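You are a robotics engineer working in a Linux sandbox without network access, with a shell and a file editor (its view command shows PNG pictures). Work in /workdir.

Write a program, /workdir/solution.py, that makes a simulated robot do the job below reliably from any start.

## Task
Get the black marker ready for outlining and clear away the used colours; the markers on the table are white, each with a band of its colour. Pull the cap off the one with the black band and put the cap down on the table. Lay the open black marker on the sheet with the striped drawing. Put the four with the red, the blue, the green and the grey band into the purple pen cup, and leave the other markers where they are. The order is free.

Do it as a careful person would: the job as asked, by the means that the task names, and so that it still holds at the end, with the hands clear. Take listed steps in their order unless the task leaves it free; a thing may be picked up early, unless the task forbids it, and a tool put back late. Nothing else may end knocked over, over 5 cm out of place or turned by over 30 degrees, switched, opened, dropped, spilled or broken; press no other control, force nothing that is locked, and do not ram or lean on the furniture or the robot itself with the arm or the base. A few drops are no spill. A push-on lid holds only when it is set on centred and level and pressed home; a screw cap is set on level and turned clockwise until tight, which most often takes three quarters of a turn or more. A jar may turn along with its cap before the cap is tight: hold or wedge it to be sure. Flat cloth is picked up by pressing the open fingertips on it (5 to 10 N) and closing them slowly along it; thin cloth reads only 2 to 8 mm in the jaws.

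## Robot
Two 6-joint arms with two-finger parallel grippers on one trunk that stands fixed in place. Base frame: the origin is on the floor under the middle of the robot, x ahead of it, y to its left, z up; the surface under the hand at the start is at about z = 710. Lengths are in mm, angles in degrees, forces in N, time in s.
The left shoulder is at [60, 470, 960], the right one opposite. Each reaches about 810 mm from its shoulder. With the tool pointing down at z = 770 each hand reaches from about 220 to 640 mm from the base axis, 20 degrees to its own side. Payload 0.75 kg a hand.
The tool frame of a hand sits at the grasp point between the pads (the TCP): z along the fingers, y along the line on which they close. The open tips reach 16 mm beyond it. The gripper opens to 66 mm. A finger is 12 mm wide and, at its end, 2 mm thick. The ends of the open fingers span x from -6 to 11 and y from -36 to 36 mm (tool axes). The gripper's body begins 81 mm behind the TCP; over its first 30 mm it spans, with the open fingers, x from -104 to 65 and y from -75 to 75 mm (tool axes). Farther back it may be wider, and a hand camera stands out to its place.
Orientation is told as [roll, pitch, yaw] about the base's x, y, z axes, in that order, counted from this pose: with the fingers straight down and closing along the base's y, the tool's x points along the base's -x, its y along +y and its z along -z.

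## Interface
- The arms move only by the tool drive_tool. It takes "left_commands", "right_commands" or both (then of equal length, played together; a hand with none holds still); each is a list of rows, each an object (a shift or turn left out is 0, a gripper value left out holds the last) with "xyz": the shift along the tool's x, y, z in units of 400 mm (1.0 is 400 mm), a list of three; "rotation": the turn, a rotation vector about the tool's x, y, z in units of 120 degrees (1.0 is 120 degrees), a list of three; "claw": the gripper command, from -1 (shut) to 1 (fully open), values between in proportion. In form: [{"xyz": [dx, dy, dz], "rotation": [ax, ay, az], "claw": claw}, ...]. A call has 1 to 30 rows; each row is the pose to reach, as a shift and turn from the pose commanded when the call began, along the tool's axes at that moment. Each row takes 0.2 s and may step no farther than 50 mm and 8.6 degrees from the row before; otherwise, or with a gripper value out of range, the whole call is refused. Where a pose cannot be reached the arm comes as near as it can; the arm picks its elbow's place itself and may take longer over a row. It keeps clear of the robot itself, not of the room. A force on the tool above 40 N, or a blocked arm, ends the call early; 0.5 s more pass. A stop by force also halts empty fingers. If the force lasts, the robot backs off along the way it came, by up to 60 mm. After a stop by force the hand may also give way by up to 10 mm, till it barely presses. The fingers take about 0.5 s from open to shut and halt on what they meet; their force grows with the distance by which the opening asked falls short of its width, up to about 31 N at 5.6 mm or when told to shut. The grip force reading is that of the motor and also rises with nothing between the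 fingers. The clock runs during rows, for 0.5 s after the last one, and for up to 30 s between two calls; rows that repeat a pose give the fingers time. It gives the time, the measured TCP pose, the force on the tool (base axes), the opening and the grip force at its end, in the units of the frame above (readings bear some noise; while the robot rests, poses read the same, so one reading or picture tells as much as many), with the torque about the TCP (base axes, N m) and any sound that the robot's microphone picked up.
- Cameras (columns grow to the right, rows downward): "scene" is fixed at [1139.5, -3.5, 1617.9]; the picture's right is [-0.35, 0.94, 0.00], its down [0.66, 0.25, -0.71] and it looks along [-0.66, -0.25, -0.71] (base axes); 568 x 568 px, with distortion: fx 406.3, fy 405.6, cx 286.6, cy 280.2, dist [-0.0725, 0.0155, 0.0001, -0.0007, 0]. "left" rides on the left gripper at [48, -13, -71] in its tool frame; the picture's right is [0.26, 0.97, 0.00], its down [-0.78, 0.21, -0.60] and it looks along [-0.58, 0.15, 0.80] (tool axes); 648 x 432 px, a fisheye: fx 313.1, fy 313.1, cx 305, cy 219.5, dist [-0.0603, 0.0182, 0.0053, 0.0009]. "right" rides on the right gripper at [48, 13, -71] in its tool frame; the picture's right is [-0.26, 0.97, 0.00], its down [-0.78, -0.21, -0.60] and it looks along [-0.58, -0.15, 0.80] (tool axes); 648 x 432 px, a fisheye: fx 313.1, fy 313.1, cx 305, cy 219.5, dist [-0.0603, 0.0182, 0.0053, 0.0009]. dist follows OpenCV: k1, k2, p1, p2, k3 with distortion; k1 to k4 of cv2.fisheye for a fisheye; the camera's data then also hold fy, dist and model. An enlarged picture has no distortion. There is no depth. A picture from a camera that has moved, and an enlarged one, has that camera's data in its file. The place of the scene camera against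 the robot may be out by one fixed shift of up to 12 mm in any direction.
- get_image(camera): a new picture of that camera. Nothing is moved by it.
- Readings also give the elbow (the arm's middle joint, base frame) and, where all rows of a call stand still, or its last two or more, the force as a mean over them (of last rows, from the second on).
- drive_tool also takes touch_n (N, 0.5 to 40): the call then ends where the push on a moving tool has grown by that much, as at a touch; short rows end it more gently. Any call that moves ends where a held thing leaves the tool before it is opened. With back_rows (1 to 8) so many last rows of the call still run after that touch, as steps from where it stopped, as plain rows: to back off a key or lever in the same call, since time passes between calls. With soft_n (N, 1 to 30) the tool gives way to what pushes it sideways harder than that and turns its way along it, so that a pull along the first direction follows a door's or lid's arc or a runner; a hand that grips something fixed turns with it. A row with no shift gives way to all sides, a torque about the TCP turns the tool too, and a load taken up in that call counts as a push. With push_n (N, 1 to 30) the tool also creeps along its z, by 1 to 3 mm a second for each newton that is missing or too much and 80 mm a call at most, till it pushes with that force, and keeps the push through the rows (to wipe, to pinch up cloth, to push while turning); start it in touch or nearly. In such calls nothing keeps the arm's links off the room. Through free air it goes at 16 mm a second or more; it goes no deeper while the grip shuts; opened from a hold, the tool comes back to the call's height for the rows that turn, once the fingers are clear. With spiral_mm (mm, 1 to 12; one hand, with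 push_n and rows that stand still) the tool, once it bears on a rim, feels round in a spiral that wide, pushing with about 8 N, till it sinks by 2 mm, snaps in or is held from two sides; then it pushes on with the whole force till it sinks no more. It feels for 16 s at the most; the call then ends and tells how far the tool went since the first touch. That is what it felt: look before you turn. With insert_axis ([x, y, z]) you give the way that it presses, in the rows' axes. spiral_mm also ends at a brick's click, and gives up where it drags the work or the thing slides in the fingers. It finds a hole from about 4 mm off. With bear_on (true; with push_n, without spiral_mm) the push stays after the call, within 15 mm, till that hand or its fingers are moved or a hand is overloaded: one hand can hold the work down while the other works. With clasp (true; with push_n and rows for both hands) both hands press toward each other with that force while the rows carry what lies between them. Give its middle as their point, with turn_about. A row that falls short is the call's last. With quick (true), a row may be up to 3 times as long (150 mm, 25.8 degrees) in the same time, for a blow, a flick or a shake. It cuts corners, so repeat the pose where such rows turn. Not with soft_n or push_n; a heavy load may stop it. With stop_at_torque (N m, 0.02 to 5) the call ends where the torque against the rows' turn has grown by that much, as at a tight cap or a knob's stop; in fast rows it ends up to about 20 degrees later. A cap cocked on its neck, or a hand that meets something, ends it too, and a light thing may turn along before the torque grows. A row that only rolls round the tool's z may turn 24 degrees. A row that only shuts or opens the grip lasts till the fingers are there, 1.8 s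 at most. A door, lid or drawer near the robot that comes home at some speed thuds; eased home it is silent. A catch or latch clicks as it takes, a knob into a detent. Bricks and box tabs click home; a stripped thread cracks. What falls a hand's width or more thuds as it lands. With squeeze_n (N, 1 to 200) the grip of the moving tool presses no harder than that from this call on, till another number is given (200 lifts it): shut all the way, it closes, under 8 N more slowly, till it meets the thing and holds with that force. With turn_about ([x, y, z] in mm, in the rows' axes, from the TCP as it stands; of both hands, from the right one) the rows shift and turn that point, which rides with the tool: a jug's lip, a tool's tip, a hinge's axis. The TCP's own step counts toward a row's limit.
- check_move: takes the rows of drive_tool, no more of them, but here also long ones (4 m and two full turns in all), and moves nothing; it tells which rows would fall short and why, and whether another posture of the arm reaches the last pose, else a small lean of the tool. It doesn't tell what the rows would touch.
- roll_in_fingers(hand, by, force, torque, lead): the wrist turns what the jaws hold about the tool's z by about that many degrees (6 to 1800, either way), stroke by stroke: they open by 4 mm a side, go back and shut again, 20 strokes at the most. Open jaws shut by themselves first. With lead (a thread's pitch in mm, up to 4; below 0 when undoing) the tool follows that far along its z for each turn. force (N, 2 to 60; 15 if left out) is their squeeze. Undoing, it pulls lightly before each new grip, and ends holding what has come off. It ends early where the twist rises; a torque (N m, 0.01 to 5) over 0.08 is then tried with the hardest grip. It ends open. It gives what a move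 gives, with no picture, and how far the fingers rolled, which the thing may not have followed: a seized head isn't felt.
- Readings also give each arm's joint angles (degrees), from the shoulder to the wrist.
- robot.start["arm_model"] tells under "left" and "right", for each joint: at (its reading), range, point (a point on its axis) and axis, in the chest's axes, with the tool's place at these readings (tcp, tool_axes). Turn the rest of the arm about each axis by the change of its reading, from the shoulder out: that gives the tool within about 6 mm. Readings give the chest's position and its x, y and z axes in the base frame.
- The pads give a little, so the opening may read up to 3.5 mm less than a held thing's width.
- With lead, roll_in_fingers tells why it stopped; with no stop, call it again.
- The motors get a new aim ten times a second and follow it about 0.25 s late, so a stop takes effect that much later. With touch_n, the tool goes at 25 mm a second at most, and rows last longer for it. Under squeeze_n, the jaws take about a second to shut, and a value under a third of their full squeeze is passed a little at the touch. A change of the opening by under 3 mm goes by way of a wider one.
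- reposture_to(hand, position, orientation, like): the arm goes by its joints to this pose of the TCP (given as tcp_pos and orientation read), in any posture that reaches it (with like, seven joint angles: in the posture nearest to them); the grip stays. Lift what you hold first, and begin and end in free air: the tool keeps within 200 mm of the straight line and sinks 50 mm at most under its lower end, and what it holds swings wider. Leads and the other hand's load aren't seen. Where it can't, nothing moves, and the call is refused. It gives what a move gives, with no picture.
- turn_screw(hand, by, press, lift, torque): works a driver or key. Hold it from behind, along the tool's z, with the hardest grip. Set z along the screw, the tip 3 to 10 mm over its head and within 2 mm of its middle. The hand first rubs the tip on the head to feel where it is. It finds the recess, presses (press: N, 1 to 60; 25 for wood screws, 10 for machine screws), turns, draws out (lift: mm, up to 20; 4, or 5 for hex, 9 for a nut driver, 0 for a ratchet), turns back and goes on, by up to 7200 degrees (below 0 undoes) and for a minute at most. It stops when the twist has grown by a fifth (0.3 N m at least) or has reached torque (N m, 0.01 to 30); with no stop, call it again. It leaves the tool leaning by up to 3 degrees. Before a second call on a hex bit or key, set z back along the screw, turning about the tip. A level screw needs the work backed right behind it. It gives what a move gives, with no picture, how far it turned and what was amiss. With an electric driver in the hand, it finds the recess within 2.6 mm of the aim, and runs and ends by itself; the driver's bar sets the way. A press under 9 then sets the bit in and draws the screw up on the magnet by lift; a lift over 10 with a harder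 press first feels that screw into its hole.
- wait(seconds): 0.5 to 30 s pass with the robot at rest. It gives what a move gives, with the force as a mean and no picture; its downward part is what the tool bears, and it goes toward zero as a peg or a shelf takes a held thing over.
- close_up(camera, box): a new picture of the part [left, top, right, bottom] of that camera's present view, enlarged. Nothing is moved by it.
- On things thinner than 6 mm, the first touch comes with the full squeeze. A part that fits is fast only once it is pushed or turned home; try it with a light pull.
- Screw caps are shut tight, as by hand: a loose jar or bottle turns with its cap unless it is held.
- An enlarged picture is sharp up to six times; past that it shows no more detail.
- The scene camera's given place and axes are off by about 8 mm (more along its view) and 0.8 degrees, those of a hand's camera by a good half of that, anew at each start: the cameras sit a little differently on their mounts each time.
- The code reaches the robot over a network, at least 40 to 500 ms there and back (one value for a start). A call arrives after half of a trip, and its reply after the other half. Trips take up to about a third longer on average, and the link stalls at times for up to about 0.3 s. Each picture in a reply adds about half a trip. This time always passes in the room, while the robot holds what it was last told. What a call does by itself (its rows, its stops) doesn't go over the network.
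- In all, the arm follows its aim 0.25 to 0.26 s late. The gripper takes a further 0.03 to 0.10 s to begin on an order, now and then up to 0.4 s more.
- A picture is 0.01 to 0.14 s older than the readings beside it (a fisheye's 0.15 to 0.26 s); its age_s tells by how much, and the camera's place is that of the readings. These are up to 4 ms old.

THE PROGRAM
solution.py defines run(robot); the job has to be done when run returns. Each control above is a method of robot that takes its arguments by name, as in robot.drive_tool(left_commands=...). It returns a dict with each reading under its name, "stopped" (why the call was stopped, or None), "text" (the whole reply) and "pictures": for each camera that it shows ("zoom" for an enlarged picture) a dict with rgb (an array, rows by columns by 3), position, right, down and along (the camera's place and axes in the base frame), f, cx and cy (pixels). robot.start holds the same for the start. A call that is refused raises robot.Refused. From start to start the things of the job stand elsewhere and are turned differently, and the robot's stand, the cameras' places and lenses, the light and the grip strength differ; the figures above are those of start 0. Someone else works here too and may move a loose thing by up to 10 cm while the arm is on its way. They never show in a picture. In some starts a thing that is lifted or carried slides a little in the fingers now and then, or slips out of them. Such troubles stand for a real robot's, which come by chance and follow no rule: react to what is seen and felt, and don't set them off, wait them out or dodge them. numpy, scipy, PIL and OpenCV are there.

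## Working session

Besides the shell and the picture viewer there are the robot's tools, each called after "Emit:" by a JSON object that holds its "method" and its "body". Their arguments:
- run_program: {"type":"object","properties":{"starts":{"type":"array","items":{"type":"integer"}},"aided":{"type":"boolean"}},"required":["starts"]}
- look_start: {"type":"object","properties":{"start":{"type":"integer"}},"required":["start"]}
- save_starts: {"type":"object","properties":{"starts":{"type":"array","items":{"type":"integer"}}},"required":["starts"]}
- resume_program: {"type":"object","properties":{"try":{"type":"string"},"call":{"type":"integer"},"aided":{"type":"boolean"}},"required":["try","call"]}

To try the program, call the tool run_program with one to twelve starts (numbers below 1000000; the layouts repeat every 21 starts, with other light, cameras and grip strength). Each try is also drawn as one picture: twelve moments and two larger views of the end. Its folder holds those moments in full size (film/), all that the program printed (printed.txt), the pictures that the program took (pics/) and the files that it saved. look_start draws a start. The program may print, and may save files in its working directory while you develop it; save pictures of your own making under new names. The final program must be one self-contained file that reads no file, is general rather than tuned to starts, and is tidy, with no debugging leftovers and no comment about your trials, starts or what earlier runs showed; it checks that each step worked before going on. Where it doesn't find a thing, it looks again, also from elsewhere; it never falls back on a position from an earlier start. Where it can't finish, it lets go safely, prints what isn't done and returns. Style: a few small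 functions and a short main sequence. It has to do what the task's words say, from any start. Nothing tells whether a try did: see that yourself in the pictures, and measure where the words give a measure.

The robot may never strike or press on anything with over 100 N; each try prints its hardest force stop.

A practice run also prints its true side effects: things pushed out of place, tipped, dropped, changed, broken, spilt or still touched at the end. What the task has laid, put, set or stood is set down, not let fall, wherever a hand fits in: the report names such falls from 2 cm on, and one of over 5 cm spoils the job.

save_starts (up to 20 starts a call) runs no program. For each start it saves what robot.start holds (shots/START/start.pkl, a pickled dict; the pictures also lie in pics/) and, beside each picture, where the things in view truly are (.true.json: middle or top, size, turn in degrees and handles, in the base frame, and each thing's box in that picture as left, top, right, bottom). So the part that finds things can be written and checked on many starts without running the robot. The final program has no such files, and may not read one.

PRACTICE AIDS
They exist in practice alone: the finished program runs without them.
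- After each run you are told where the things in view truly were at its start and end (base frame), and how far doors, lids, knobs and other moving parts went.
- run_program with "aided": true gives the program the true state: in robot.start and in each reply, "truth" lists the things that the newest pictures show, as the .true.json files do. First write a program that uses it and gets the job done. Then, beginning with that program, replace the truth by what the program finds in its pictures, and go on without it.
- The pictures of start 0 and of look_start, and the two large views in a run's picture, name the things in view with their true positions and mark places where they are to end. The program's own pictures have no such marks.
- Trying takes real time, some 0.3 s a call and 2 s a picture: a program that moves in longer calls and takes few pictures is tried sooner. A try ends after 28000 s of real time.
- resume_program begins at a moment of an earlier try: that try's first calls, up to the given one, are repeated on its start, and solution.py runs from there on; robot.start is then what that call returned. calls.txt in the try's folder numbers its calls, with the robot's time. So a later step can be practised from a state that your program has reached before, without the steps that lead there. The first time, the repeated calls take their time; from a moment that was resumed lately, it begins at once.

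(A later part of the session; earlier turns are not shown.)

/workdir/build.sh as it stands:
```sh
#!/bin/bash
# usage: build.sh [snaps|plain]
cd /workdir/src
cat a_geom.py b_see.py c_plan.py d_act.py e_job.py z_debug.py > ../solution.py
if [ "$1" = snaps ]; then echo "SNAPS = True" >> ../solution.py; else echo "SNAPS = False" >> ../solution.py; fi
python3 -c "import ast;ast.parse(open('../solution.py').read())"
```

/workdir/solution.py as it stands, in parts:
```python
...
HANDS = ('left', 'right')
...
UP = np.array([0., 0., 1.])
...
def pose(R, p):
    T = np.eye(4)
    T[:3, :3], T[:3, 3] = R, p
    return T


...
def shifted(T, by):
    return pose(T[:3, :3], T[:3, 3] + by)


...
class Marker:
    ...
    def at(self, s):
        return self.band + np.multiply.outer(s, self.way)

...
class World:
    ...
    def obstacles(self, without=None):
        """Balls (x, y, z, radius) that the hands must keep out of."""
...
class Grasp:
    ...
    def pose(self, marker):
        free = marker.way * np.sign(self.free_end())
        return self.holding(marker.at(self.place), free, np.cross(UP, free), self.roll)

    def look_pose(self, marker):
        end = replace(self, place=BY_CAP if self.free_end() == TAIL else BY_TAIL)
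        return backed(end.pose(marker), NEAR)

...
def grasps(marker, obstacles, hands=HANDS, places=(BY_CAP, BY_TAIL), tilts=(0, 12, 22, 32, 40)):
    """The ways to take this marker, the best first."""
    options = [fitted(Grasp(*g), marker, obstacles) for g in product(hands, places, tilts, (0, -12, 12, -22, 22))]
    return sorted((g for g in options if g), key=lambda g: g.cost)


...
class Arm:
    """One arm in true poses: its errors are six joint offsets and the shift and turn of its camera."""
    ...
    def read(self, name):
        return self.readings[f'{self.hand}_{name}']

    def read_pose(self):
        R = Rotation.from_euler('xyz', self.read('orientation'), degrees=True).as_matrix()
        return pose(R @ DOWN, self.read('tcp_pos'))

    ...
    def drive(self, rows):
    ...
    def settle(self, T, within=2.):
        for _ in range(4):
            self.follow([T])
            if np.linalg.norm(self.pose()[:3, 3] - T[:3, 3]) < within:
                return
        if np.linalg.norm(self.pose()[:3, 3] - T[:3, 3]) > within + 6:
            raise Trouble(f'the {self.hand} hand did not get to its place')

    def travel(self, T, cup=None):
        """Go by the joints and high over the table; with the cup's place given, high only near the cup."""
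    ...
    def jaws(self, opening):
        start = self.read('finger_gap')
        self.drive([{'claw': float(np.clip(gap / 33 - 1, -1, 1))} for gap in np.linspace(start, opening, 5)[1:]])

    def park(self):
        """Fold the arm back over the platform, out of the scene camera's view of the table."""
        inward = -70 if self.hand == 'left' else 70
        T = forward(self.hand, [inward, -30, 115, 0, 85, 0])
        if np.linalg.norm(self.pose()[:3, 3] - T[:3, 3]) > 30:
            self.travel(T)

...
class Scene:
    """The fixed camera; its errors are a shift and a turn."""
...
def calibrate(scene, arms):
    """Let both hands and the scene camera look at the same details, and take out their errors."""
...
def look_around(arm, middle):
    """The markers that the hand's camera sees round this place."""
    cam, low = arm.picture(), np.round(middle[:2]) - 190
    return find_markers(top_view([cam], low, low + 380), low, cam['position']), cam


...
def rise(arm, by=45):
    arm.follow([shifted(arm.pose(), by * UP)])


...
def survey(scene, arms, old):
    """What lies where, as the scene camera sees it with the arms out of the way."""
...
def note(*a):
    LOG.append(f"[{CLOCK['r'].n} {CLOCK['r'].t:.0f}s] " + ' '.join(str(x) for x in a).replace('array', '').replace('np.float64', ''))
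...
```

```bash
cd /workdir; ls runs/008_start0 | head -30; ls runs/008_start0/pics | wc -l; cut -c1-260 runs/008_start0/notes.txt | head -50; echo; cut -c1-260 runs/008_start2/notes.txt | head -70
```

```text
calls.txt
film
film.png
notes.txt
pics
printed.txt
solution.py
views.pkl
296
[91 179s] calibration [-22.8  20.2 -16.    0.2   0.4   2.4  -0.1  -2.    2.6   0.1  -0.4   2.   -0.8 -10.7  -3.9  -0.   -0.8   0.    1.   -0.2   0.    1.4  -0.5   1.3  -4.7   0.6   1.4  -0.1  -0.2   0. ] 0.5592943970621332 [179, 148, 135, 99, 64, 120, 90, 155,
[100 179s] world [('black', ([ 514.7, -190.5])), ('red', ([318.1, -43.8])), ('blue', ([ 500.7, -106.6])), (None, ([ 442.7, -128.4])), (None, ([ 400.1, -123.9])), ('grey', ([507.1, -53.2])), (None, ([ 422.5, -110.9]))] [404.2 116.8 709.9]
[105 205s] sight blue Grasp(hand='right', place=21.0, tilt=22, roll=0, opening=36, cost=(1.9664587703715157)) [(([ 1.8, -0.3,  0. ]), (-0.499993653827922))]
[112 213s] reach [-0.3  1.4  2.2] [-15.7, -14.8, 12.4]
[113 214s] reach [0.3 3.1 2.2] [-2.7, 4.5, 17.5]
[114 214s] STOPPED time_s: 214.5
left_tcp_pos: [139.6, 251.4, 1079.6]
left_orientation: [0.0, -10.1, -69.8]
left_force: [0.0, -0.2, 0.6]
left_mean force: [0.0, -0.52, -0.09]
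left_torque: [-0.01, -0.02, -0.03]
left_finger_gap: 66.1
left_grip_force: 0.0
left_joint angles: [70.0, -30.6, 0.0, 115.2, 0.0, 85.3, 0.1]
left_elbow: [25.4, 565.8, 1247.9]
right_tcp_pos: [486.8, -108.9, 730.0]
right_orientation: [-1.8, -23.1, -
[114 214s] PRINT the right arm stopped: stopped in row 1 (right hand): the force on the tool passed its limit at 40 N (the readings are from after the stop); the commanded pose is now the measured one
[129 228s] world [('black', ([ 514.7, -190.5])), ('red', ([318.1, -43.8])), ('blue', ([ 500.7, -106.6])), (None, ([ 442.6, -128.5])), (None, ([ 400.1, -124. ])), ('grey', ([507.1, -53.2])), (None, ([ 422.7, -110.8]))] [404.2 116.8 709.9]
[135 250s] sight blue Grasp(hand='right', place=21.0, tilt=22, roll=0, opening=36, cost=(1.9855525851575542)) [(([ 2.8, -1.5,  0. ]), (0.0))]
[142 258s] reach [-0.5 -1.7  2.3] [-13.2, -13.7, 14.1]
[143 259s] reach [ 0.5 -0.3  2.3] [-19.8, -20.8, 19.2]
[144 260s] grip 11.6 29.6 [2.1 2.  2.2]
[150 273s] cup (0.3333333333333333, ([0.9, 0.5, 0. ]), 15) None
[150 273s] PRINT the cup is not in sight or not within reach
[157 287s] lay [1.5 1.9 3.7] [1.8, 2.9, 4.9]
[172 300s] world [('black', ([ 514.7, -190.5])), ('red', ([318.1, -43.8])), ('blue', ([ 501.6, -104.8])), (None, ([ 443.1, -128.3])), (None, ([ 400.1, -124. ])), ('grey', ([507.1, -53.2])), (None, ([ 423. , -110.8]))] [404.2 116.8 709.9]
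[177 320s] sight blue Grasp(hand='right', place=21.0, tilt=22, roll=0, opening=36, cost=(2.3261363557364105)) [(([ 0.5, -0.2,  0. ]), (0.9999492312032919))]
[185 329s] reach [2.1 2.9 2.7] [-8.9, -7.5, 9.7]
[186 330s] reach [2.1 2.8 2.7] [-8.9, -7.9, 9.6]
[187 332s] grip 11.7 28.9 [ 1.8 -0.1  2.4]
[193 345s] cup (0.3333333333333333, ([0.9, 0.5, 0. ]), 15) None
[193 345s] PRINT the cup is not in sight or not within reach
[200 358s] lay [2.1 0.7 2.4] [-6.9, -6.9, 8.4]
[215 372s] world [('black', ([ 514.7, -190.5])), ('blue', ([ 502.4, -103.6])), ('red', ([318.1, -43.8])), (None, ([ 442.8, -128.3])), (None, ([ 400.1, -124. ])), ('grey', ([507.1, -53.2])), (None, ([ 422.8, -110.9]))] [404.2 116.8 709.9]
[221 393s] sight blue Grasp(hand='right', place=21.0, tilt=22, roll=0, opening=36, cost=(2.463304349855066)) [(([ 3. , -2.4,  0. ]), (0.49999365382791566))]
[227 400s] reach [0.6 1.1 2.3] [-1.1, -0.7, 11.4]
[228 401s] reach [0.6 1.3 2.2] [-0.6, 2.4, 14.0]
[229 402s] STOPPED time_s: 401.5
left_tcp_pos: [139.6, 251.8, 1080.0]
left_orientation: [0.0, -10.2, -69.8]
left_force: [0.1, 0.0, 0.3]
left_mean force: [0.03, -0.12, -0.15]
left_torque: [0.03, 0.01, -0.01]
left_finger_gap: 66.1
left_grip_force: 0.0
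left_joint angles: [70.0, -30.6, 0.0, 115.2, 0.0, 85.3, 0.2]
left_elbow: [25.0, 565.6, 1245.2]
right_tcp_pos: [489.9, -109.5, 730.1]
right_orientation: [-1.8, -23.2, -14

[94 180s] calibration [-27.6  60.   -8.6   0.    0.4   2.4   0.6   3.1  -2.5   0.1   3.9   3.1   5.4   3.2 -33.3   1.2  -0.6   0.    3.4  -0.3   0.1  -1.   -1.5   0.3   8.    1.1  -4.7   0.2  -0.3   0. ] 0.9455588043569879 [213, 133, 135, 126, 77, 165, 84, 141
[103 180s] world [('black', ([ 559.8, -177.7])), ('green', ([325.6, 229.4])), ('red', ([359.8, -36.7])), ('blue', ([543.7, -94.2])), (None, ([ 485.9, -117.9])), (None, ([ 443.9, -114.2])), ('grey', ([549.1, -41.6])), (None, ([ 466.1, -100.2]))] [316.5  57.7 71
[110 208s] sight blue Grasp(hand='right', place=21.0, tilt=32, roll=0, opening=36, cost=(3.5863455404348326)) [(([-0.6, -0.9,  0. ]), (-0.49999365382791244))]
[116 215s] reach [1.7 0.6 2.7] [-12.6, -12.7, 9.9]
[117 216s] reach [2.3 1.1 2.6] [1.0, 1.4, 8.1]
[118 218s] grip 11.7 33.2 [2.2 0.7 2.4]
[124 231s] cup (0.3333333333333333, ([0.9, 0.5, 0. ]), 15) [ 7.8  6.1 -5.5]
[131 236s] down [ 1.   0.7 -0.4] [1.3, 3.1, 5.1]
[132 237s] down [ 1.4 -0.3 -0.3] [0.2, 2.7, 4.9]
[133 238s] down [ 0.   0.2 -0.5] [1.8, 3.0, 5.2]
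[134 238s] down [-0.4  0.3  1.6] [0.8, 3.0, 5.9]
[135 239s] down [ 1.1  0.1 -1. ] [0.9, 3.2, 5.3]
[157 256s] world [('black', ([ 559.8, -177.7])), ('green', ([325.7, 229.4])), ('red', ([359.8, -36.7])), (None, ([ 485.8, -117.7])), (None, ([ 443.9, -114.3])), ('grey', ([549. , -41.6])), (None, ([ 466.1, -100.1]))] [316.5  57.5 710.1]
[164 279s] sight grey Grasp(hand='right', place=21.0, tilt=32, roll=12, opening=36, cost=(2.745473314165165)) [(([4.8, 3.9, 0. ]), (0.49999365382791366))]
[170 286s] reach [3.1 2.5 7. ] [-0.9, -1.9, 10.0]
[171 287s] reach [3.3 2.5 7. ] [-11.5, -6.8, 14.6]
[172 289s] grip 11.5 33.2 [1.2 2.5 3.8]
[177 298s] cup (0.3333333333333333, ([0.9, 0.5, 0. ]), 15) [ 6.5  6.3 -4.4]
[184 303s] down [ 1.2  0.6 -0.9] [1.3, 1.9, 4.9]
[185 304s] down [-0.1  0.2 -0.1] [1.6, 4.4, 4.8]
[186 305s] down [ 0.8 -0.3  1.2] [1.0, 2.2, 5.6]
[187 306s] down [0.7 0.3 0.2] [2.0, 3.1, 4.6]
[188 306s] down [-0.1 -0.1  0.1] [1.1, 3.6, 5.1]
[210 323s] world [('black', ([ 559.8, -177.7])), ('green', ([325.6, 229.4])), ('red', ([359.8, -36.7])), (None, ([ 485.9, -117.7])), (None, ([ 443.9, -114.2])), (None, ([ 466. , -100.2]))] [316.8  57.4 710.1]
[216 341s] sight red Grasp(hand='right', place=-76.0, tilt=12, roll=0, opening=36, cost=(1.2644072430474629)) [(([-0.6, -2.8,  0. ]), (0.0))]
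[222 348s] reach [0.1 1.6 1.4] [-6.5, -5.4, 16.2]
[223 349s] STOPPED time_s: 348.8
left_tcp_pos: [139.3, 253.0, 1080.1]
left_orientation: [0.1, -10.4, -69.8]
left_force: [0.1, 0.7, 0.2]
left_mean force: [0.18, 0.4, -0.25]
left_torque: [0.01, -0.02, 0.0]
left_finger_gap: 66.1
left_grip_force: 0.0
left_joint angles: [70.0, -31.0, 0.0, 115.5, -0.1, 85.1, 0.2]
left_elbow: [22.3, 568.8, 1249.7]
right_tcp_pos: [307.3, -84.2, 726.8]
right_orientation: [-0.8, -10.8, 16.1]

[223 349s] PRINT the right arm stopped: stopped in row 1 (right hand): the force on the tool passed its limit at 40 N (the readings are from after the stop); the commanded pose is now the measured one
[237 360s] world [('black', ([ 559.8, -177.7])), ('green', ([325.6, 229.4])), ('red', ([359.8, -36.7])), (None, ([ 485.9, -117.7])), (None, ([ 443.9, -114.3])), (None, ([ 466.1, -100.1]))] [316.9  57.6 710.1]
[243 379s] sight red Grasp(hand='right', place=-76.0, tilt=12, roll=0, opening=36, cost=(1.2278745795184292)) [(([ 0.2, -1.3,  0. ]), (0.0))]
[250 387s] reach [-0.8 -0.7  1.6] [-2.7, -6.3, 15.9]
[251 388s] STOPPED time_s: 388.2
left_tcp_pos: [139.3, 253.0, 1080.1]
left_orientation: [0.1, -10.4, -69.8]
left_force: [0.0, 0.2, -0.4]
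left_mean force: [-0.22, -0.17, 0.05]
left_torque: [0.0, 0.02, 0.02]
left_finger_gap: 66.1
left_grip_force: 0.0
left_joint angles: [70.0, -31.0, 0.0, 115.5, -0.1, 85.1, 0.2]
left_elbow: [22.3, 568.8, 1249.7]
right_tcp_pos: [306.0, -82.8, 726.6]
right_orientation: [-0.7, -10.7, 16.7
[251 388s] PRINT the right arm stopped: stopped in row 2 (right hand): the force on the tool passed its limit at 40 N (the readings are from after the stop); the commanded pose is now the measured one
[266 399s] world [('black', ([ 559.8, -177.7])), ('green', ([325.7, 229.4])), ('red', ([359.8, -36.7])), (None, ([ 485.9, -117.6])), (None, ([ 443.9, -114.2])), (None, ([ 466.1, -100.2]))] [316.9  57.6 710.1]
[272 417s] sight red Grasp(hand='right', place=-76.0, tilt=12, roll=0, opening=36, cost=(1.2282325225128177)) [(([-0. , -1.3,  0. ]), (0.0))]
[279 424s] reach [-0.1 -1.2  1.5] [-3.9, -7.8, 15.2]
[280 427s] grip 11.5 32.7 [-1.2  1.5  1.4]
[285 436s] cup (1.8, ([0., 1., 0.]), 15) None
[285 436s] PRINT the cup is not in sight or not within reach
[293 448s] lay [0.9 0.4 1.5] [-0.8, -0.3, 7.2]
[307 459s] world [('black', ([ 559.8, -177.7])), ('green', ([325.7, 229.4])), ('red', ([362.1, -37.2])), (None, ([ 485.9, -117.7])), (None, ([ 443.9, -114.2])), (None, ([ 466.1, -100.2]))] [316.9  57.5 710.1]
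[313 478s] sight red Grasp(hand='right', place=-76.0, tilt=12, roll=0, opening=36, cost=(1.104732762701984)) [(([-0.1, -2.1,  0. ]), (0.0))]
[319 485s] reach [-0.1  1.1  1.5] [-4.0, -4.5, 12.1]
[320 487s] grip 11.4 33.2 [0.9 0.9 1.4]
[325 496s] cup (1.8, ([0., 1., 0.]), 15) None
[325 496s] PRINT the cup is not in sight or not within reach
[333 509s] lay [1.5 0.5 1.8] [-4.6, -10.8, 7.7]
```

```bash
cd /workdir; sed -n 105,116p runs/008_start0/calls.txt | cut -c1-700; ls runs/008_start0/pics | grep -E "^(14|15)" ; ls runs/008_start2 | head -30; cat mont.py; grep calibration runs/008_start*/notes.txt
```

```text
105 205.1 s get_image
106 207.9 s drive_tool
107 208.9 s drive_tool
108 209.7 s drive_tool
109 210.5 s drive_tool
110 211.3 s drive_tool
111 212.1 s drive_tool
112 212.8 s drive_tool
113 213.6 s drive_tool
114 214.5 s drive_tool
115 215.9 s drive_tool
116 216.9 s drive_tool
146_scene.json
146_scene.png
147_zoom.json
147_zoom.png
148_zoom.json
148_zoom.png
149_zoom.json
149_zoom.png
150_zoom.json
150_zoom.png
151_zoom.json
151_zoom.png
152_zoom.json
152_zoom.png
153_zoom.json
153_zoom.png
154_zoom.json
154_zoom.png
calls.txt
film
film.png
notes.txt
pics
printed.txt
snap_129_over.jpg
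snap_138_in.jpg
snap_143_out.jpg
snap_182_over.jpg
snap_191_in.jpg
snap_196_out.jpg
solution.py
views.pkl
import sys
from PIL import Image, ImageDraw
def mont(files,out,cols=3,scale=1.0):
    ims=[Image.open(f).convert('RGB') for f in files]
    ims=[i.resize((int(i.width*scale),int(i.height*scale)),Image.LANCZOS) for i in ims]
    w=max(i.width for i in ims);h=max(i.height for i in ims)
    cols=min(cols,len(ims))
    W=Image.new('RGB',(w*cols,h*((len(ims)+cols-1)//cols)))
    d=ImageDraw.Draw(W)
    for j,i in enumerate(ims):
        W.paste(i,(w*(j%cols),h*(j//cols))); d.text((w*(j%cols)+3,h*(j//cols)+3),files[j].split('/')[-1],fill=(255,255,0))
    W.save(out)
if __name__=='__main__':
    mont(sys.argv[4:],sys.argv[1],int(sys.argv[2]),float(sys.argv[3]))
runs/008_start0/notes.txt:[91 179s] calibration [-22.8  20.2 -16.    0.2   0.4   2.4  -0.1  -2.    2.6   0.1  -0.4   2.   -0.8 -10.7  -3.9  -0.   -0.8   0.    1.   -0.2   0.    1.4  -0.5   1.3  -4.7   0.6   1.4  -0.1  -0.2   0. ] 0.5592943970621332 [179, 148, 135, 99, 64, 120, 90, 155, 166, 144, 229, 183, 225, 213] [ 386.6 -242.4  716. ] 557 672
runs/008_start2/notes.txt:[94 180s] calibration [-27.6  60.   -8.6   0.    0.4   2.4   0.6   3.1  -2.5   0.1   3.9   3.1   5.4   3.2 -33.3   1.2  -0.6   0.    3.4  -0.3   0.1  -1.   -1.5   0.3   8.    1.1  -4.7   0.2  -0.3   0. ] 0.9455588043569879 [213, 133, 135, 126, 77, 165, 84, 141, 191, 190, 212, 195, 101, 134] [ 440.1 -234.6  716. ] 544 637
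```

```bash
cd /workdir; ls runs/008_start0/pics | grep -E "(right|left).png"; python3 mont.py /tmp/m.png 1 0.9 runs/008_start2/snap_129_over.jpg runs/008_start2/snap_138_in.jpg runs/008_start2/snap_143_out.jpg
```

```text
000_left.png
000_right.png
128_right.png
161_right.png
178_right.png
207_right.png
224_right.png
254_right.png
285_right.png
318_right.png
333_right.png
366_right.png
381_right.png
411_right.png
442_right.png
469_right.png
```

View /tmp/m.png

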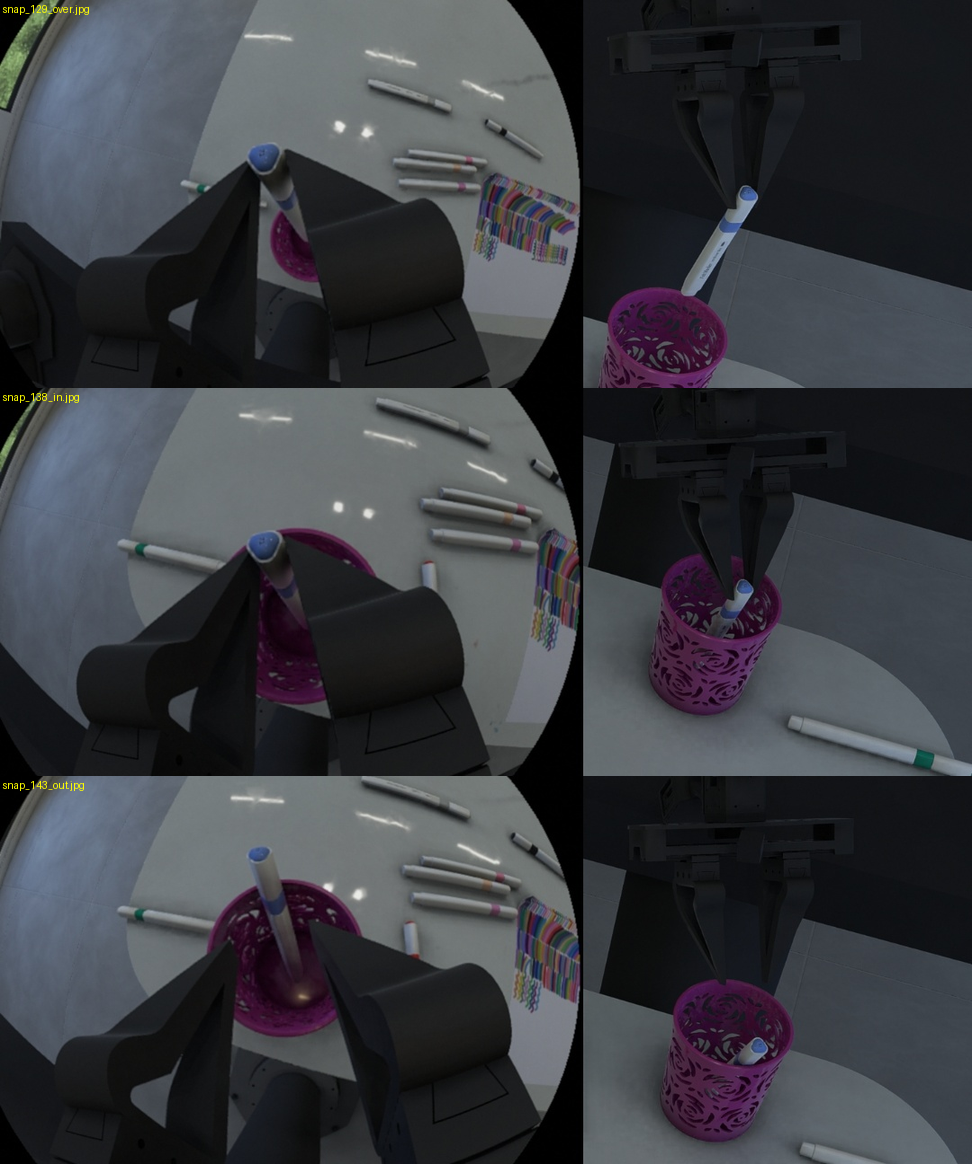

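```bash
cd /workdir; ls runs/008_start2/pics | grep -E "right.png" | tr '\n' ' '; python3 mont.py /tmp/m.png 2 0.8 runs/008_start0/pics/161_right.png runs/008_start0/pics/178_right.png runs/008_start0/pics/207_right.png runs/008_start0/pics/224_right.png
```

```text
000_right.png 135_right.png 151_right.png 154_right.png 163_right.png 168_right.png 192_right.png 206_right.png 210_right.png 219_right.png 224_right.png 247_right.png 276_right.png 306_right.png 320_right.png 349_right.png 362_right.png 392_right.png 408_right.png 438_right.png 453_right.png 482_right.png 510_right.png 523_right.png 
```

View /tmp/m.png

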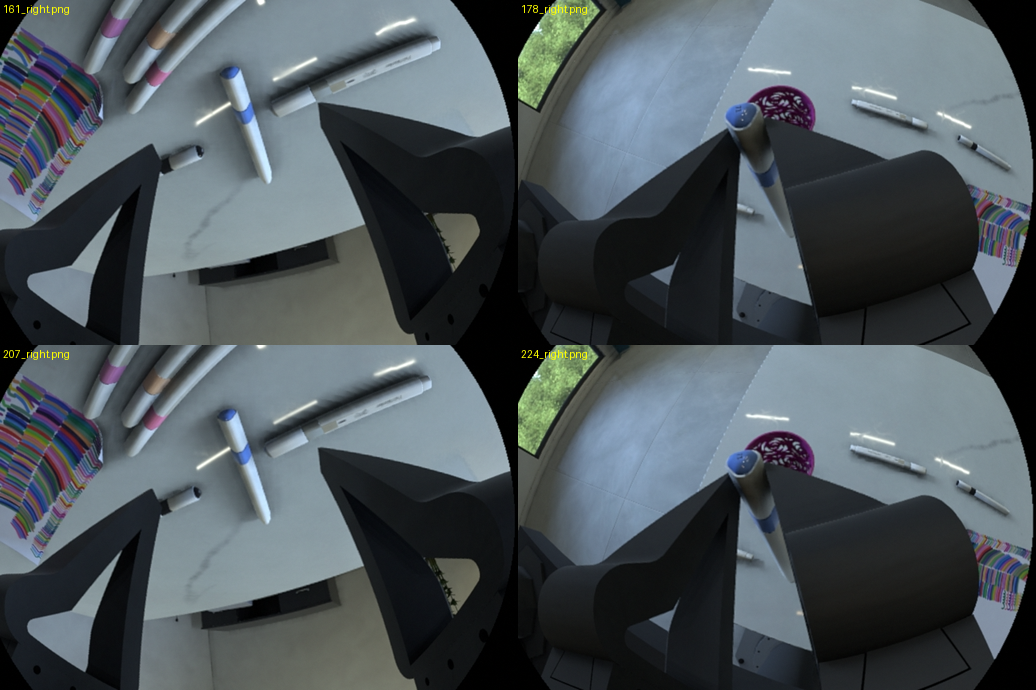

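```bash
cd /workdir; cat > src/y_collect.py <<'EOF'

_fit = fit_errors
DUMP = {'near': [], 'touch': []}
def fit_errors(sights, eye):
    DUMP['sights'], DUMP['eye'] = sights, eye
    return _fit(sights, eye)

def _run(robot):
    readings = dict(robot.start)
    scene, arms = Scene(robot), {hand: Arm(robot, hand, readings) for hand in HANDS}
    for arm in arms.values():
        arm.park()
    calibrate(scene, arms)
    DUMP['errors'] = np.r_[scene.errors, arms['left'].errors, arms['right'].errors]
    world = survey(scene, arms, World([], table=np.zeros((0, 2))))
    DUMP['world'] = [(m.colour, m.band, m.way) for m in world.markers], world.cup, world.sheet, world.table
    try:
      for hand, arm in arms.items():
        for m in world.markers:
            if m.colour is None: continue
            gs = grasps(m, world.obstacles(m), [hand])
            if not gs: continue
            g = gs[0]
            arm.jaws(66)
            arm.travel(g.look_pose(m))
            found, cam = look_around(arm, m.at(-30))
            DUMP['near'].append((hand, m.colour, arm.read_pose(), cam['position'], [(k.colour, k.band, k.way) for k in found]))
            if sum(t[0] == hand for t in DUMP['touch']) < 2:
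                T = g.pose(m)
                arm.jaws(g.opening)
                k = [k for k in found if k.colour == m.colour]
                if k:
                    T = g.pose(k[0])
                    arm.settle(shifted(T, 30 * UP), 3.)
                    arm.settle(shifted(T, 16 * UP))
                    rec = []
                    down = arm.pose()[:3, :3].T @ -UP
                    for i in range(14):
                        arm.drive([{'xyz': list(down * 2 / 400)}])
                        rec.append((arm.pose()[:3, 3] - T[:3, 3], arm.read('force'), arm.read_pose()))
                        note('touch', hand, *rec[-1][:2])
                        if len(rec) > 4 and rec[-4][0][2] - rec[-1][0][2] < .7: break
                    for i in range(7):
                        arm.drive([{'xyz': list(-down * 2 / 400)}])
                        note('back', hand, arm.pose()[:3, 3] - T[:3, 3], arm.read('force'))
                    DUMP['touch'].append((hand, g.tilt, g.roll, g.opening, rec))
                    rise(arm)
        arm.park()
    finally:
        pickle.dump(DUMP, open('dump.pkl', 'wb'))
EOF
./build.sh; cat src/y_collect.py >> solution.py
```

```text
(no output)
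```

Emit:
{"method": "run_program", "body": {"starts": [0,2,3,4,6,10]}}

```text
start 0: the program ran to its end; ended at 331 s after 202 calls; force stops 0; side effects: none; picture: runs/009_start0/film.png
truly, at the start (base frame, mm): black marker middle [517.0, -237.0, 716.0], turned -88.0 degrees; white table top [440.0, -355.0, 710.0], turned -90.0 degrees; striped drawing middle [352.0, -327.0, 711.0], its own corners [[240.0, -184.0, 710.0], [255.0, -479.0, 719.0], [463.0, -467.0, 726.0], [438.0, -181.0, 730.0]], 100% lying open; red marker middle [296.0, -61.0, 716.0], turned -177.0 degrees; pen cup middle [418.0, 108.0, 759.0], turned -1.0 degrees; grey marker middle [518.0, -34.0, 716.0], turned 79.0 degrees; cornflower blue marker middle [540.0, -130.0, 716.0], turned -26.0 degrees; emerald green marker middle [308.0, 184.0, 716.0], turned -44.0 degrees; red marker cap middle [348.0, -45.0, 716.0], turned -154.0 degrees; emerald green marker cap middle [306.0, 238.0, 716.0], turned -22.0 degrees; mauve marker cap middle [413.0, -155.0, 716.0], turned 87.0 degrees; peach marker cap middle [436.0, -142.0, 716.0], turned 103.0 degrees; rose pink marker cap middle [453.0, -161.0, 716.0], turned 101.0 degrees; peach marker middle [425.0, -89.0, 716.0], turned 101.0 degrees; mauve marker middle [400.0, -101.0, 716.0], turned 86.0 degrees; rose pink marker middle [442.0, -107.0, 716.0], turned 103.0 degrees
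truly, at the end (base frame, mm): black marker middle [517.0, -237.0, 716.0], turned -88.0 degrees; white table top [440.0, -355.0, 710.0], turned -90.0 degrees; striped drawing middle [352.0, -327.0, 711.0], its own corners [[240.0, -184.0, 710.0], [255.0, -479.0, 719.0], [463.0, -467.0, 726.0], [438.0, -181.0, 730.0]], 100% lying open; red marker middle [296.0, -61.0, 716.0], turned -177.0 degrees; pen cup middle [418.0, 108.0, 759.0], turned -1.0 degrees; grey marker middle [518.0, -34.0, 716.0], turned 79.0 degrees; cornflower blue marker middle [540.0, -130.0, 716.0], turned -26.0 degrees; emerald green marker middle [308.0, 184.0, 716.0], turned -44.0 degrees; emerald green marker cap middle [306.0, 238.0, 716.0], turned -22.0 degrees
truly, parts that move: table drawer slides from 0 (shut) to 300 (open) mm: 0 at the start, 0 to 0 on the way, 0 at the end

start 2: the program ran to its end; ended at 672 s after 369 calls; force stops 0; side effects: none; picture: runs/009_start2/film.png
truly, at the start (base frame, mm): black marker middle [567.0, -237.0, 716.0], turned -88.0 degrees; white table top [490.0, -355.0, 710.0], turned -90.0 degrees; striped drawing middle [402.0, -327.0, 711.0], its own corners [[290.0, -184.0, 710.0], [305.0, -479.0, 719.0], [513.0, -467.0, 726.0], [488.0, -181.0, 730.0]], 100% lying open; red marker middle [346.0, -61.0, 716.0], turned -177.0 degrees; pen cup middle [343.0, 47.0, 759.0], turned -77.0 degrees; grey marker middle [568.0, -34.0, 716.0], turned 79.0 degrees; cornflower blue marker middle [590.0, -130.0, 716.0], turned -26.0 degrees; emerald green marker middle [358.0, 184.0, 716.0], turned -44.0 degrees; emerald green marker cap middle [356.0, 238.0, 716.0], turned -22.0 degrees; red marker cap middle [398.0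, -45.0, 716.0], turned -154.0 degrees; mauve marker middle [450.0, -101.0, 716.0], turned 86.0 degrees; peach marker middle [475.0, -89.0, 716.0], turned 101.0 degrees; rose pink marker middle [492.0, -107.0, 716.0], turned 103.0 degrees; mauve marker cap middle [463.0, -155.0, 716.0], turned 87.0 degrees; rose pink marker cap middle [503.0, -161.0, 716.0], turned 101.0 degrees; peach marker cap middle [486.0, -142.0, 716.0], turned 103.0 degrees
truly, at the end (base frame, mm): black marker middle [567.0, -237.0, 716.0], turned -88.0 degrees; white table top [490.0, -355.0, 710.0], turned -90.0 degrees; striped drawing middle [402.0, -327.0, 711.0], its own corners [[290.0, -184.0, 710.0], [305.0, -479.0, 719.0], [513.0, -467.0, 726.0], [488.0, -181.0, 730.0]], 100% lying open; red marker middle [346.0, -61.0, 716.0], turned -177.0 degrees; pen cup middle [343.0, 47.0, 759.0], turned -77.0 degrees; grey marker middle [568.0, -34.0, 716.0], turned 79.0 degrees; cornflower blue marker middle [590.0, -130.0, 716.0], turned -26.0 degrees; emerald green marker middle [358.0, 184.0, 716.0], turned -44.0 degrees; emerald green marker cap middle [356.0, 238.0, 716.0], turned -22.0 degrees
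truly, parts that move: table drawer slides from 0 (shut) to 300 (open) mm: 0 at the start, 0 to 0 on the way, 0 at the end

start 3: the program ran to its end; ended at 388 s after 196 calls; force stops 1, the hardest at 45 N; side effects: none; picture: runs/009_start3/film.png
truly, at the start (base frame, mm): black marker middle [517.0, -137.0, 716.0], turned -88.0 degrees; white table top [440.0, -255.0, 710.0], turned -90.0 degrees; striped drawing middle [352.0, -227.0, 711.0], its own corners [[240.0, -84.0, 710.0], [255.0, -379.0, 719.0], [463.0, -367.0, 726.0], [438.0, -81.0, 730.0]], 100% lying open; red marker middle [296.0, 39.0, 716.0], turned -177.0 degrees; pen cup middle [411.0, 197.0, 759.0], turned 140.0 degrees; grey marker middle [518.0, 66.0, 716.0], turned 79.0 degrees; cornflower blue marker middle [540.0, -30.0, 716.0], turned -26.0 degrees; emerald green marker middle [308.0, 284.0, 716.0], turned -44.0 degrees; mauve marker cap middle [413.0, -55.0, 716.0], turned 87.0 degrees; peach marker cap middle [436.0, -42.0, 716.0], turned 103.0 degrees; rose pink marker cap middle [453.0, -61.0, 716.0], turned 101.0 degrees; mauve marker middle [400.0, -1.0, 716.0], turned 86.0 degrees; rose pink marker middle [442.0, -7.0, 716.0], turned 103.0 degrees; peach marker middle [425.0, 11.0, 716.0], turned 101.0 degrees; red marker cap middle [348.0, 55.0, 716.0], turned -154.0 degrees; cornflower blue marker cap middle [488.0, -12.0, 716.0], turned -16.0 degrees
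truly, at the end (base frame, mm): black marker middle [517.0, -137.0, 716.0], turned -88.0 degrees; white table top [440.0, -255.0, 710.0], turned -90.0 degrees; striped drawing middle [352.0, -227.0, 711.0], its own corners [[240.0, -84.0, 710.0], [255.0, -379.0, 719.0], [463.0, -367.0, 726.0], [438.0, -81.0, 730.0]], 100% lying open; red marker middle [296.0, 39.0, 716.0], turned -177.0 degrees; pen cup middle [411.0, 197.0, 759.0], turned 140.0 degrees; grey marker middle [518.0, 66.0, 716.0], turned 79.0 degrees; cornflower blue marker middle [540.0, -30.0, 716.0], turned -26.0 degrees; emerald green marker middle [308.0, 284.0, 716.0], turned -44.0 degrees; emerald green marker cap middle [306.0, 338.0, 716.0], turned -22.0 degrees; red marker cap middle [348.0, 55.0, 716.0], turned -154.0 degrees; peach marker middle [425.0, 11.0, 716.0], turned 101.0 degrees; mauve marker middle [400.0, -1.0, 716.0], turned 86.0 degrees; rose pink marker middle [442.0, -7.0, 716.0], turned 103.0 degrees; grey marker cap middle [518.0, 12.0, 716.0], turned -90.0 degrees; cornflower blue marker cap middle [488.0, -12.0, 716.0], turned -16.0 degrees; peach marker cap middle [436.0, -42.0, 716.0], turned 103.0 degrees
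truly, parts that move: table drawer slides from 0 (shut) to 300 (open) mm: 0 at the start, 0 to 0 on the way, 0 at the end
Traceback (most recent call last):
  File "solution.py", line 968, in run
    try: _run(CLOCK['r'])
         ~~~~^^^^^^^^^^^^
  File "solution.py", line 1010, in _run
    arm.drive([{'xyz': list(down * 2 / 400)}])
    ~~~~~~~~~^^^^^^^^^^^^^^^^^^^^^^^^^^^^^^^^^
  File "solution.py", line 565, in drive
    raise Trouble(f'the {self.hand} arm stopped: {reply["stopped"]}')
<run_path>.Trouble: the left arm stopped: stopped in row 1 (left hand): the force on the tool passed its limit at 45 N (the readings are from after the stop); the commanded pose is now the measured one

start 4: the program ran to its end; ended at 260 s after 123 calls; force stops 1, the hardest at 46 N; side effects: none; picture: runs/009_start4/film.png
truly, at the start (base frame, mm): black marker middle [517.0, -137.0, 716.0], turned -88.0 degrees; white table top [440.0, -255.0, 710.0], turned -90.0 degrees; striped drawing middle [352.0, -227.0, 711.0], its own corners [[240.0, -84.0, 710.0], [255.0, -379.0, 719.0], [463.0, -367.0, 726.0], [438.0, -81.0, 730.0]], 100% lying open; red marker middle [296.0, 39.0, 716.0], turned -177.0 degrees; pen cup middle [392.0, 176.0, 759.0], turned -114.0 degrees; grey marker middle [518.0, 66.0, 716.0], turned 79.0 degrees; cornflower blue marker middle [540.0, -30.0, 716.0], turned -26.0 degrees; emerald green marker middle [308.0, 284.0, 716.0], turned -44.0 degrees; red marker cap middle [348.0, 55.0, 716.0], turned -154.0 degrees; mauve marker cap middle [413.0, -55.0, 716.0], turned 87.0 degrees; peach marker cap middle [436.0, -42.0, 716.0], turned 103.0 degrees; rose pink marker cap middle [453.0, -61.0, 716.0], turned 101.0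 degrees; mauve marker middle [400.0, -1.0, 716.0], turned 86.0 degrees; peach marker middle [425.0, 11.0, 716.0], turned 101.0 degrees; rose pink marker middle [442.0, -7.0, 716.0], turned 103.0 degrees; cornflower blue marker cap middle [488.0, -12.0, 716.0], turned -16.0 degrees
truly, at the end (base frame, mm): black marker middle [517.0, -137.0, 716.0], turned -88.0 degrees; white table top [440.0, -255.0, 710.0], turned -90.0 degrees; striped drawing middle [352.0, -227.0, 711.0], its own corners [[240.0, -84.0, 710.0], [255.0, -379.0, 719.0], [463.0, -367.0, 726.0], [438.0, -81.0, 730.0]], 100% lying open; red marker middle [296.0, 39.0, 716.0], turned -177.0 degrees; pen cup middle [392.0, 176.0, 759.0], turned -114.0 degrees; grey marker middle [518.0, 66.0, 716.0], turned 79.0 degrees; cornflower blue marker middle [540.0, -30.0, 716.0], turned -26.0 degrees; emerald green marker middle [308.0, 284.0, 716.0], turned -44.0 degrees; emerald green marker cap middle [306.0, 338.0, 716.0], turned -22.0 degrees; red marker cap middle [348.0, 55.0, 716.0], turned -154.0 degrees; peach marker middle [425.0, 11.0, 716.0], turned 101.0 degrees; mauve marker middle [400.0, -1.0, 716.0], turned 86.0 degrees; rose pink marker middle [442.0, -7.0, 716.0], turned 103.0 degrees; grey marker cap middle [518.0, 12.0, 716.0], turned -90.0 degrees; cornflower blue marker cap middle [488.0, -12.0, 716.0], turned -16.0 degrees; peach marker cap middle [436.0, -42.0, 716.0], turned 103.0 degrees
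truly, parts that move: table drawer slides from 0 (shut) to 300 (open) mm: 0 at the start, 0 to 0 on the way, 0 at the end
Traceback (most recent call last):
  File "solution.py", line 968, in run
    try: _run(CLOCK['r'])
         ~~~~^^^^^^^^^^^^
  File "solution.py", line 1010, in _run
    arm.drive([{'xyz': list(down * 2 / 400)}])
    ~~~~~~~~~^^^^^^^^^^^^^^^^^^^^^^^^^^^^^^^^^
  File "solution.py", line 565, in drive
    raise Trouble(f'the {self.hand} arm stopped: {reply["stopped"]}')
<run_path>.Trouble: the left arm stopped: stopped in row 1 (left hand): the force on the tool passed its limit at 46 N (the readings are from after the stop); the commanded pose is now the measured one

start 6: the program ran to its end; ended at 546 s after 279 calls; force stops 1, the hardest at 40 N; side effects: none; picture: runs/009_start6/film.png
truly, at the start (base frame, mm): black marker middle [517.0, -237.0, 716.0], turned -88.0 degrees; white table top [440.0, -355.0, 710.0], turned -90.0 degrees; striped drawing middle [352.0, -327.0, 711.0], its own corners [[240.0, -184.0, 710.0], [255.0, -479.0, 719.0], [463.0, -467.0, 726.0], [438.0, -181.0, 730.0]], 100% lying open; red marker middle [296.0, -61.0, 716.0], turned -177.0 degrees; pen cup middle [394.0, 103.0, 759.0], turned 179.0 degrees; grey marker middle [518.0, -34.0, 716.0], turned 79.0 degrees; cornflower blue marker middle [540.0, -130.0, 716.0], turned -26.0 degrees; emerald green marker middle [308.0, 184.0, 716.0], turned -44.0 degrees; emerald green marker cap middle [306.0, 238.0, 716.0], turned -22.0 degrees; red marker cap middle [348.0, -45.0, 716.0], turned -154.0 degrees; mauve marker cap middle [413.0, -155.0, 716.0], turned 87.0 degrees; peach marker cap middle [436.0, -142.0, 716.0], turned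 103.0 degrees; rose pink marker cap middle [453.0, -161.0, 716.0], turned 101.0 degrees; peach marker middle [425.0, -89.0, 716.0], turned 101.0 degrees; mauve marker middle [400.0, -101.0, 716.0], turned 86.0 degrees; rose pink marker middle [442.0, -107.0, 716.0], turned 103.0 degrees
truly, at the end (base frame, mm): black marker middle [517.0, -237.0, 716.0], turned -88.0 degrees; white table top [440.0, -355.0, 710.0], turned -90.0 degrees; striped drawing middle [352.0, -327.0, 711.0], its own corners [[240.0, -184.0, 710.0], [255.0, -479.0, 719.0], [463.0, -467.0, 726.0], [438.0, -181.0, 730.0]], 100% lying open; red marker middle [296.0, -61.0, 716.0], turned -177.0 degrees; pen cup middle [394.0, 103.0, 759.0], turned 179.0 degrees; grey marker middle [518.0, -34.0, 716.0], turned 79.0 degrees; cornflower blue marker middle [540.0, -130.0, 716.0], turned -26.0 degrees; emerald green marker middle [308.0, 184.0, 716.0], turned -44.0 degrees; emerald green marker cap middle [306.0, 238.0, 716.0], turned -22.0 degrees; red marker cap middle [348.0, -45.0, 716.0], turned -154.0 degrees; peach marker middle [425.0, -89.0, 716.0], turned 101.0 degrees; mauve marker middle [400.0, -101.0, 716.0], turned 86.0 degrees; rose pink marker middle [442.0, -107.0, 716.0], turned 103.0 degrees; grey marker cap middle [518.0, -88.0, 716.0], turned -90.0 degrees; cornflower blue marker cap middle [488.0, -112.0, 716.0], turned -16.0 degrees; peach marker cap middle [436.0, -142.0, 716.0], turned 103.0 degrees
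truly, parts that move: table drawer slides from 0 (shut) to 300 (open) mm: 0 at the start, 0 to 0 on the way, 0 at the end
Traceback (most recent call last):
  File "solution.py", line 968, in run
    try: _run(CLOCK['r'])
         ~~~~^^^^^^^^^^^^
  File "solution.py", line 1010, in _run
    arm.drive([{'xyz': list(down * 2 / 400)}])
    ~~~~~~~~~^^^^^^^^^^^^^^^^^^^^^^^^^^^^^^^^^
  File "solution.py", line 565, in drive
    raise Trouble(f'the {self.hand} arm stopped: {reply["stopped"]}')
<run_path>.Trouble: the left arm stopped: stopped in row 1 (left hand): the force on the tool passed its limit at 40 N (the readings are from after the stop); the commanded pose is now the measured one

start 10: the program ran to its end; ended at 73 s after 41 calls; force stops 1, the hardest at 40 N; side effects: none; picture: runs/009_start10/film.png
truly, at the start (base frame, mm): black marker middle [517.0, -187.0, 716.0], turned -88.0 degrees; white table top [440.0, -305.0, 710.0], turned -90.0 degrees; striped drawing middle [352.0, -276.0, 711.0], its own corners [[240.0, -133.0, 710.0], [255.0, -429.0, 719.0], [463.0, -417.0, 726.0], [438.0, -131.0, 730.0]], 100% lying open; red marker middle [296.0, -11.0, 716.0], turned -177.0 degrees; pen cup middle [430.0, 98.0, 759.0], turned 120.0 degrees; grey marker middle [518.0, 16.0, 716.0], turned 79.0 degrees; cornflower blue marker middle [540.0, -80.0, 716.0], turned -26.0 degrees; emerald green marker middle [308.0, 234.0, 716.0], turned -44.0 degrees; mauve marker cap middle [413.0, -104.0, 716.0], turned 87.0 degrees; peach marker cap middle [436.0, -92.0, 716.0], turned 103.0 degrees; mauve marker middle [400.0, -51.0, 716.0], turned 86.0 degrees; rose pink marker cap middle [453.0, -111.0, 716.0], turned 101.0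 degrees; red marker cap middle [348.0, 5.0, 716.0], turned -154.0 degrees; peach marker middle [425.0, -39.0, 716.0], turned 101.0 degrees; rose pink marker middle [442.0, -57.0, 716.0], turned 103.0 degrees; cornflower blue marker cap middle [488.0, -62.0, 716.0], turned -16.0 degrees
truly, at the end (base frame, mm): black marker middle [517.0, -187.0, 716.0], turned -88.0 degrees; white table top [440.0, -305.0, 710.0], turned -90.0 degrees; striped drawing middle [352.0, -276.0, 711.0], its own corners [[240.0, -133.0, 710.0], [255.0, -429.0, 719.0], [463.0, -417.0, 726.0], [438.0, -131.0, 730.0]], 100% lying open; red marker middle [296.0, -11.0, 716.0], turned -177.0 degrees; pen cup middle [430.0, 98.0, 759.0], turned 120.0 degrees; grey marker middle [518.0, 16.0, 716.0], turned 79.0 degrees; cornflower blue marker middle [540.0, -80.0, 716.0], turned -26.0 degrees; emerald green marker middle [308.0, 234.0, 716.0], turned -44.0 degrees; grey marker cap middle [518.0, -38.0, 716.0], turned -90.0 degrees; peach marker middle [425.0, -39.0, 716.0], turned 101.0 degrees; rose pink marker middle [442.0, -57.0, 716.0], turned 103.0 degrees; cornflower blue marker cap middle [488.0, -62.0, 716.0], turned -16.0 degrees; mauve marker middle [400.0, -51.0, 716.0], turned 86.0 degrees; peach marker cap middle [436.0, -92.0, 716.0], turned 103.0 degrees; red marker cap middle [348.0, 5.0, 716.0], turned -154.0 degrees; rose pink marker cap middle [453.0, -111.0, 716.0], turned 101.0 degrees
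~~~^^^^^^^^^^^^
  File "solution.py", line 984, in _run
    calibrate(scene, arms)
    ~~~~~~~~~^^^^^^^^^^^^^
  File "solution.py", line 715, in calibrate
    arm.travel(T)
    ~~~~~~~~~~^^^
  File "solution.py", line 605, in travel
    self.settle(T, 6.)
    ~~~~~~~~~~~^^^^^^^
  File "solution.py", line 584, in settle
    self.follow([T])
    ~~~~~~~~~~~^^^^^
  File "solution.py", line 580, in follow
    self.drive([{'xyz': list(d[:3] / 400), 'rotation': list(d[3:] / 120)} for d in steps])
    ~~~~~~~~~~^^^^^^^^^^^^^^^^^^^^^^^^^^^^^^^^^^^^^^^^^^^^^^^^^^^^^^^^^^^^^^^^^^^^^^^^^^^^
  File "solution.py", line 565, in drive
    raise Trouble(f'the {self.hand} arm stopped: {reply["stopped"]}')
<run_path>.Trouble: the left arm stopped: stopped in row 1 (left hand): the force on the tool passed its limit at 40 N (the readings are from after the stop); the commanded pose is now the measured one
```

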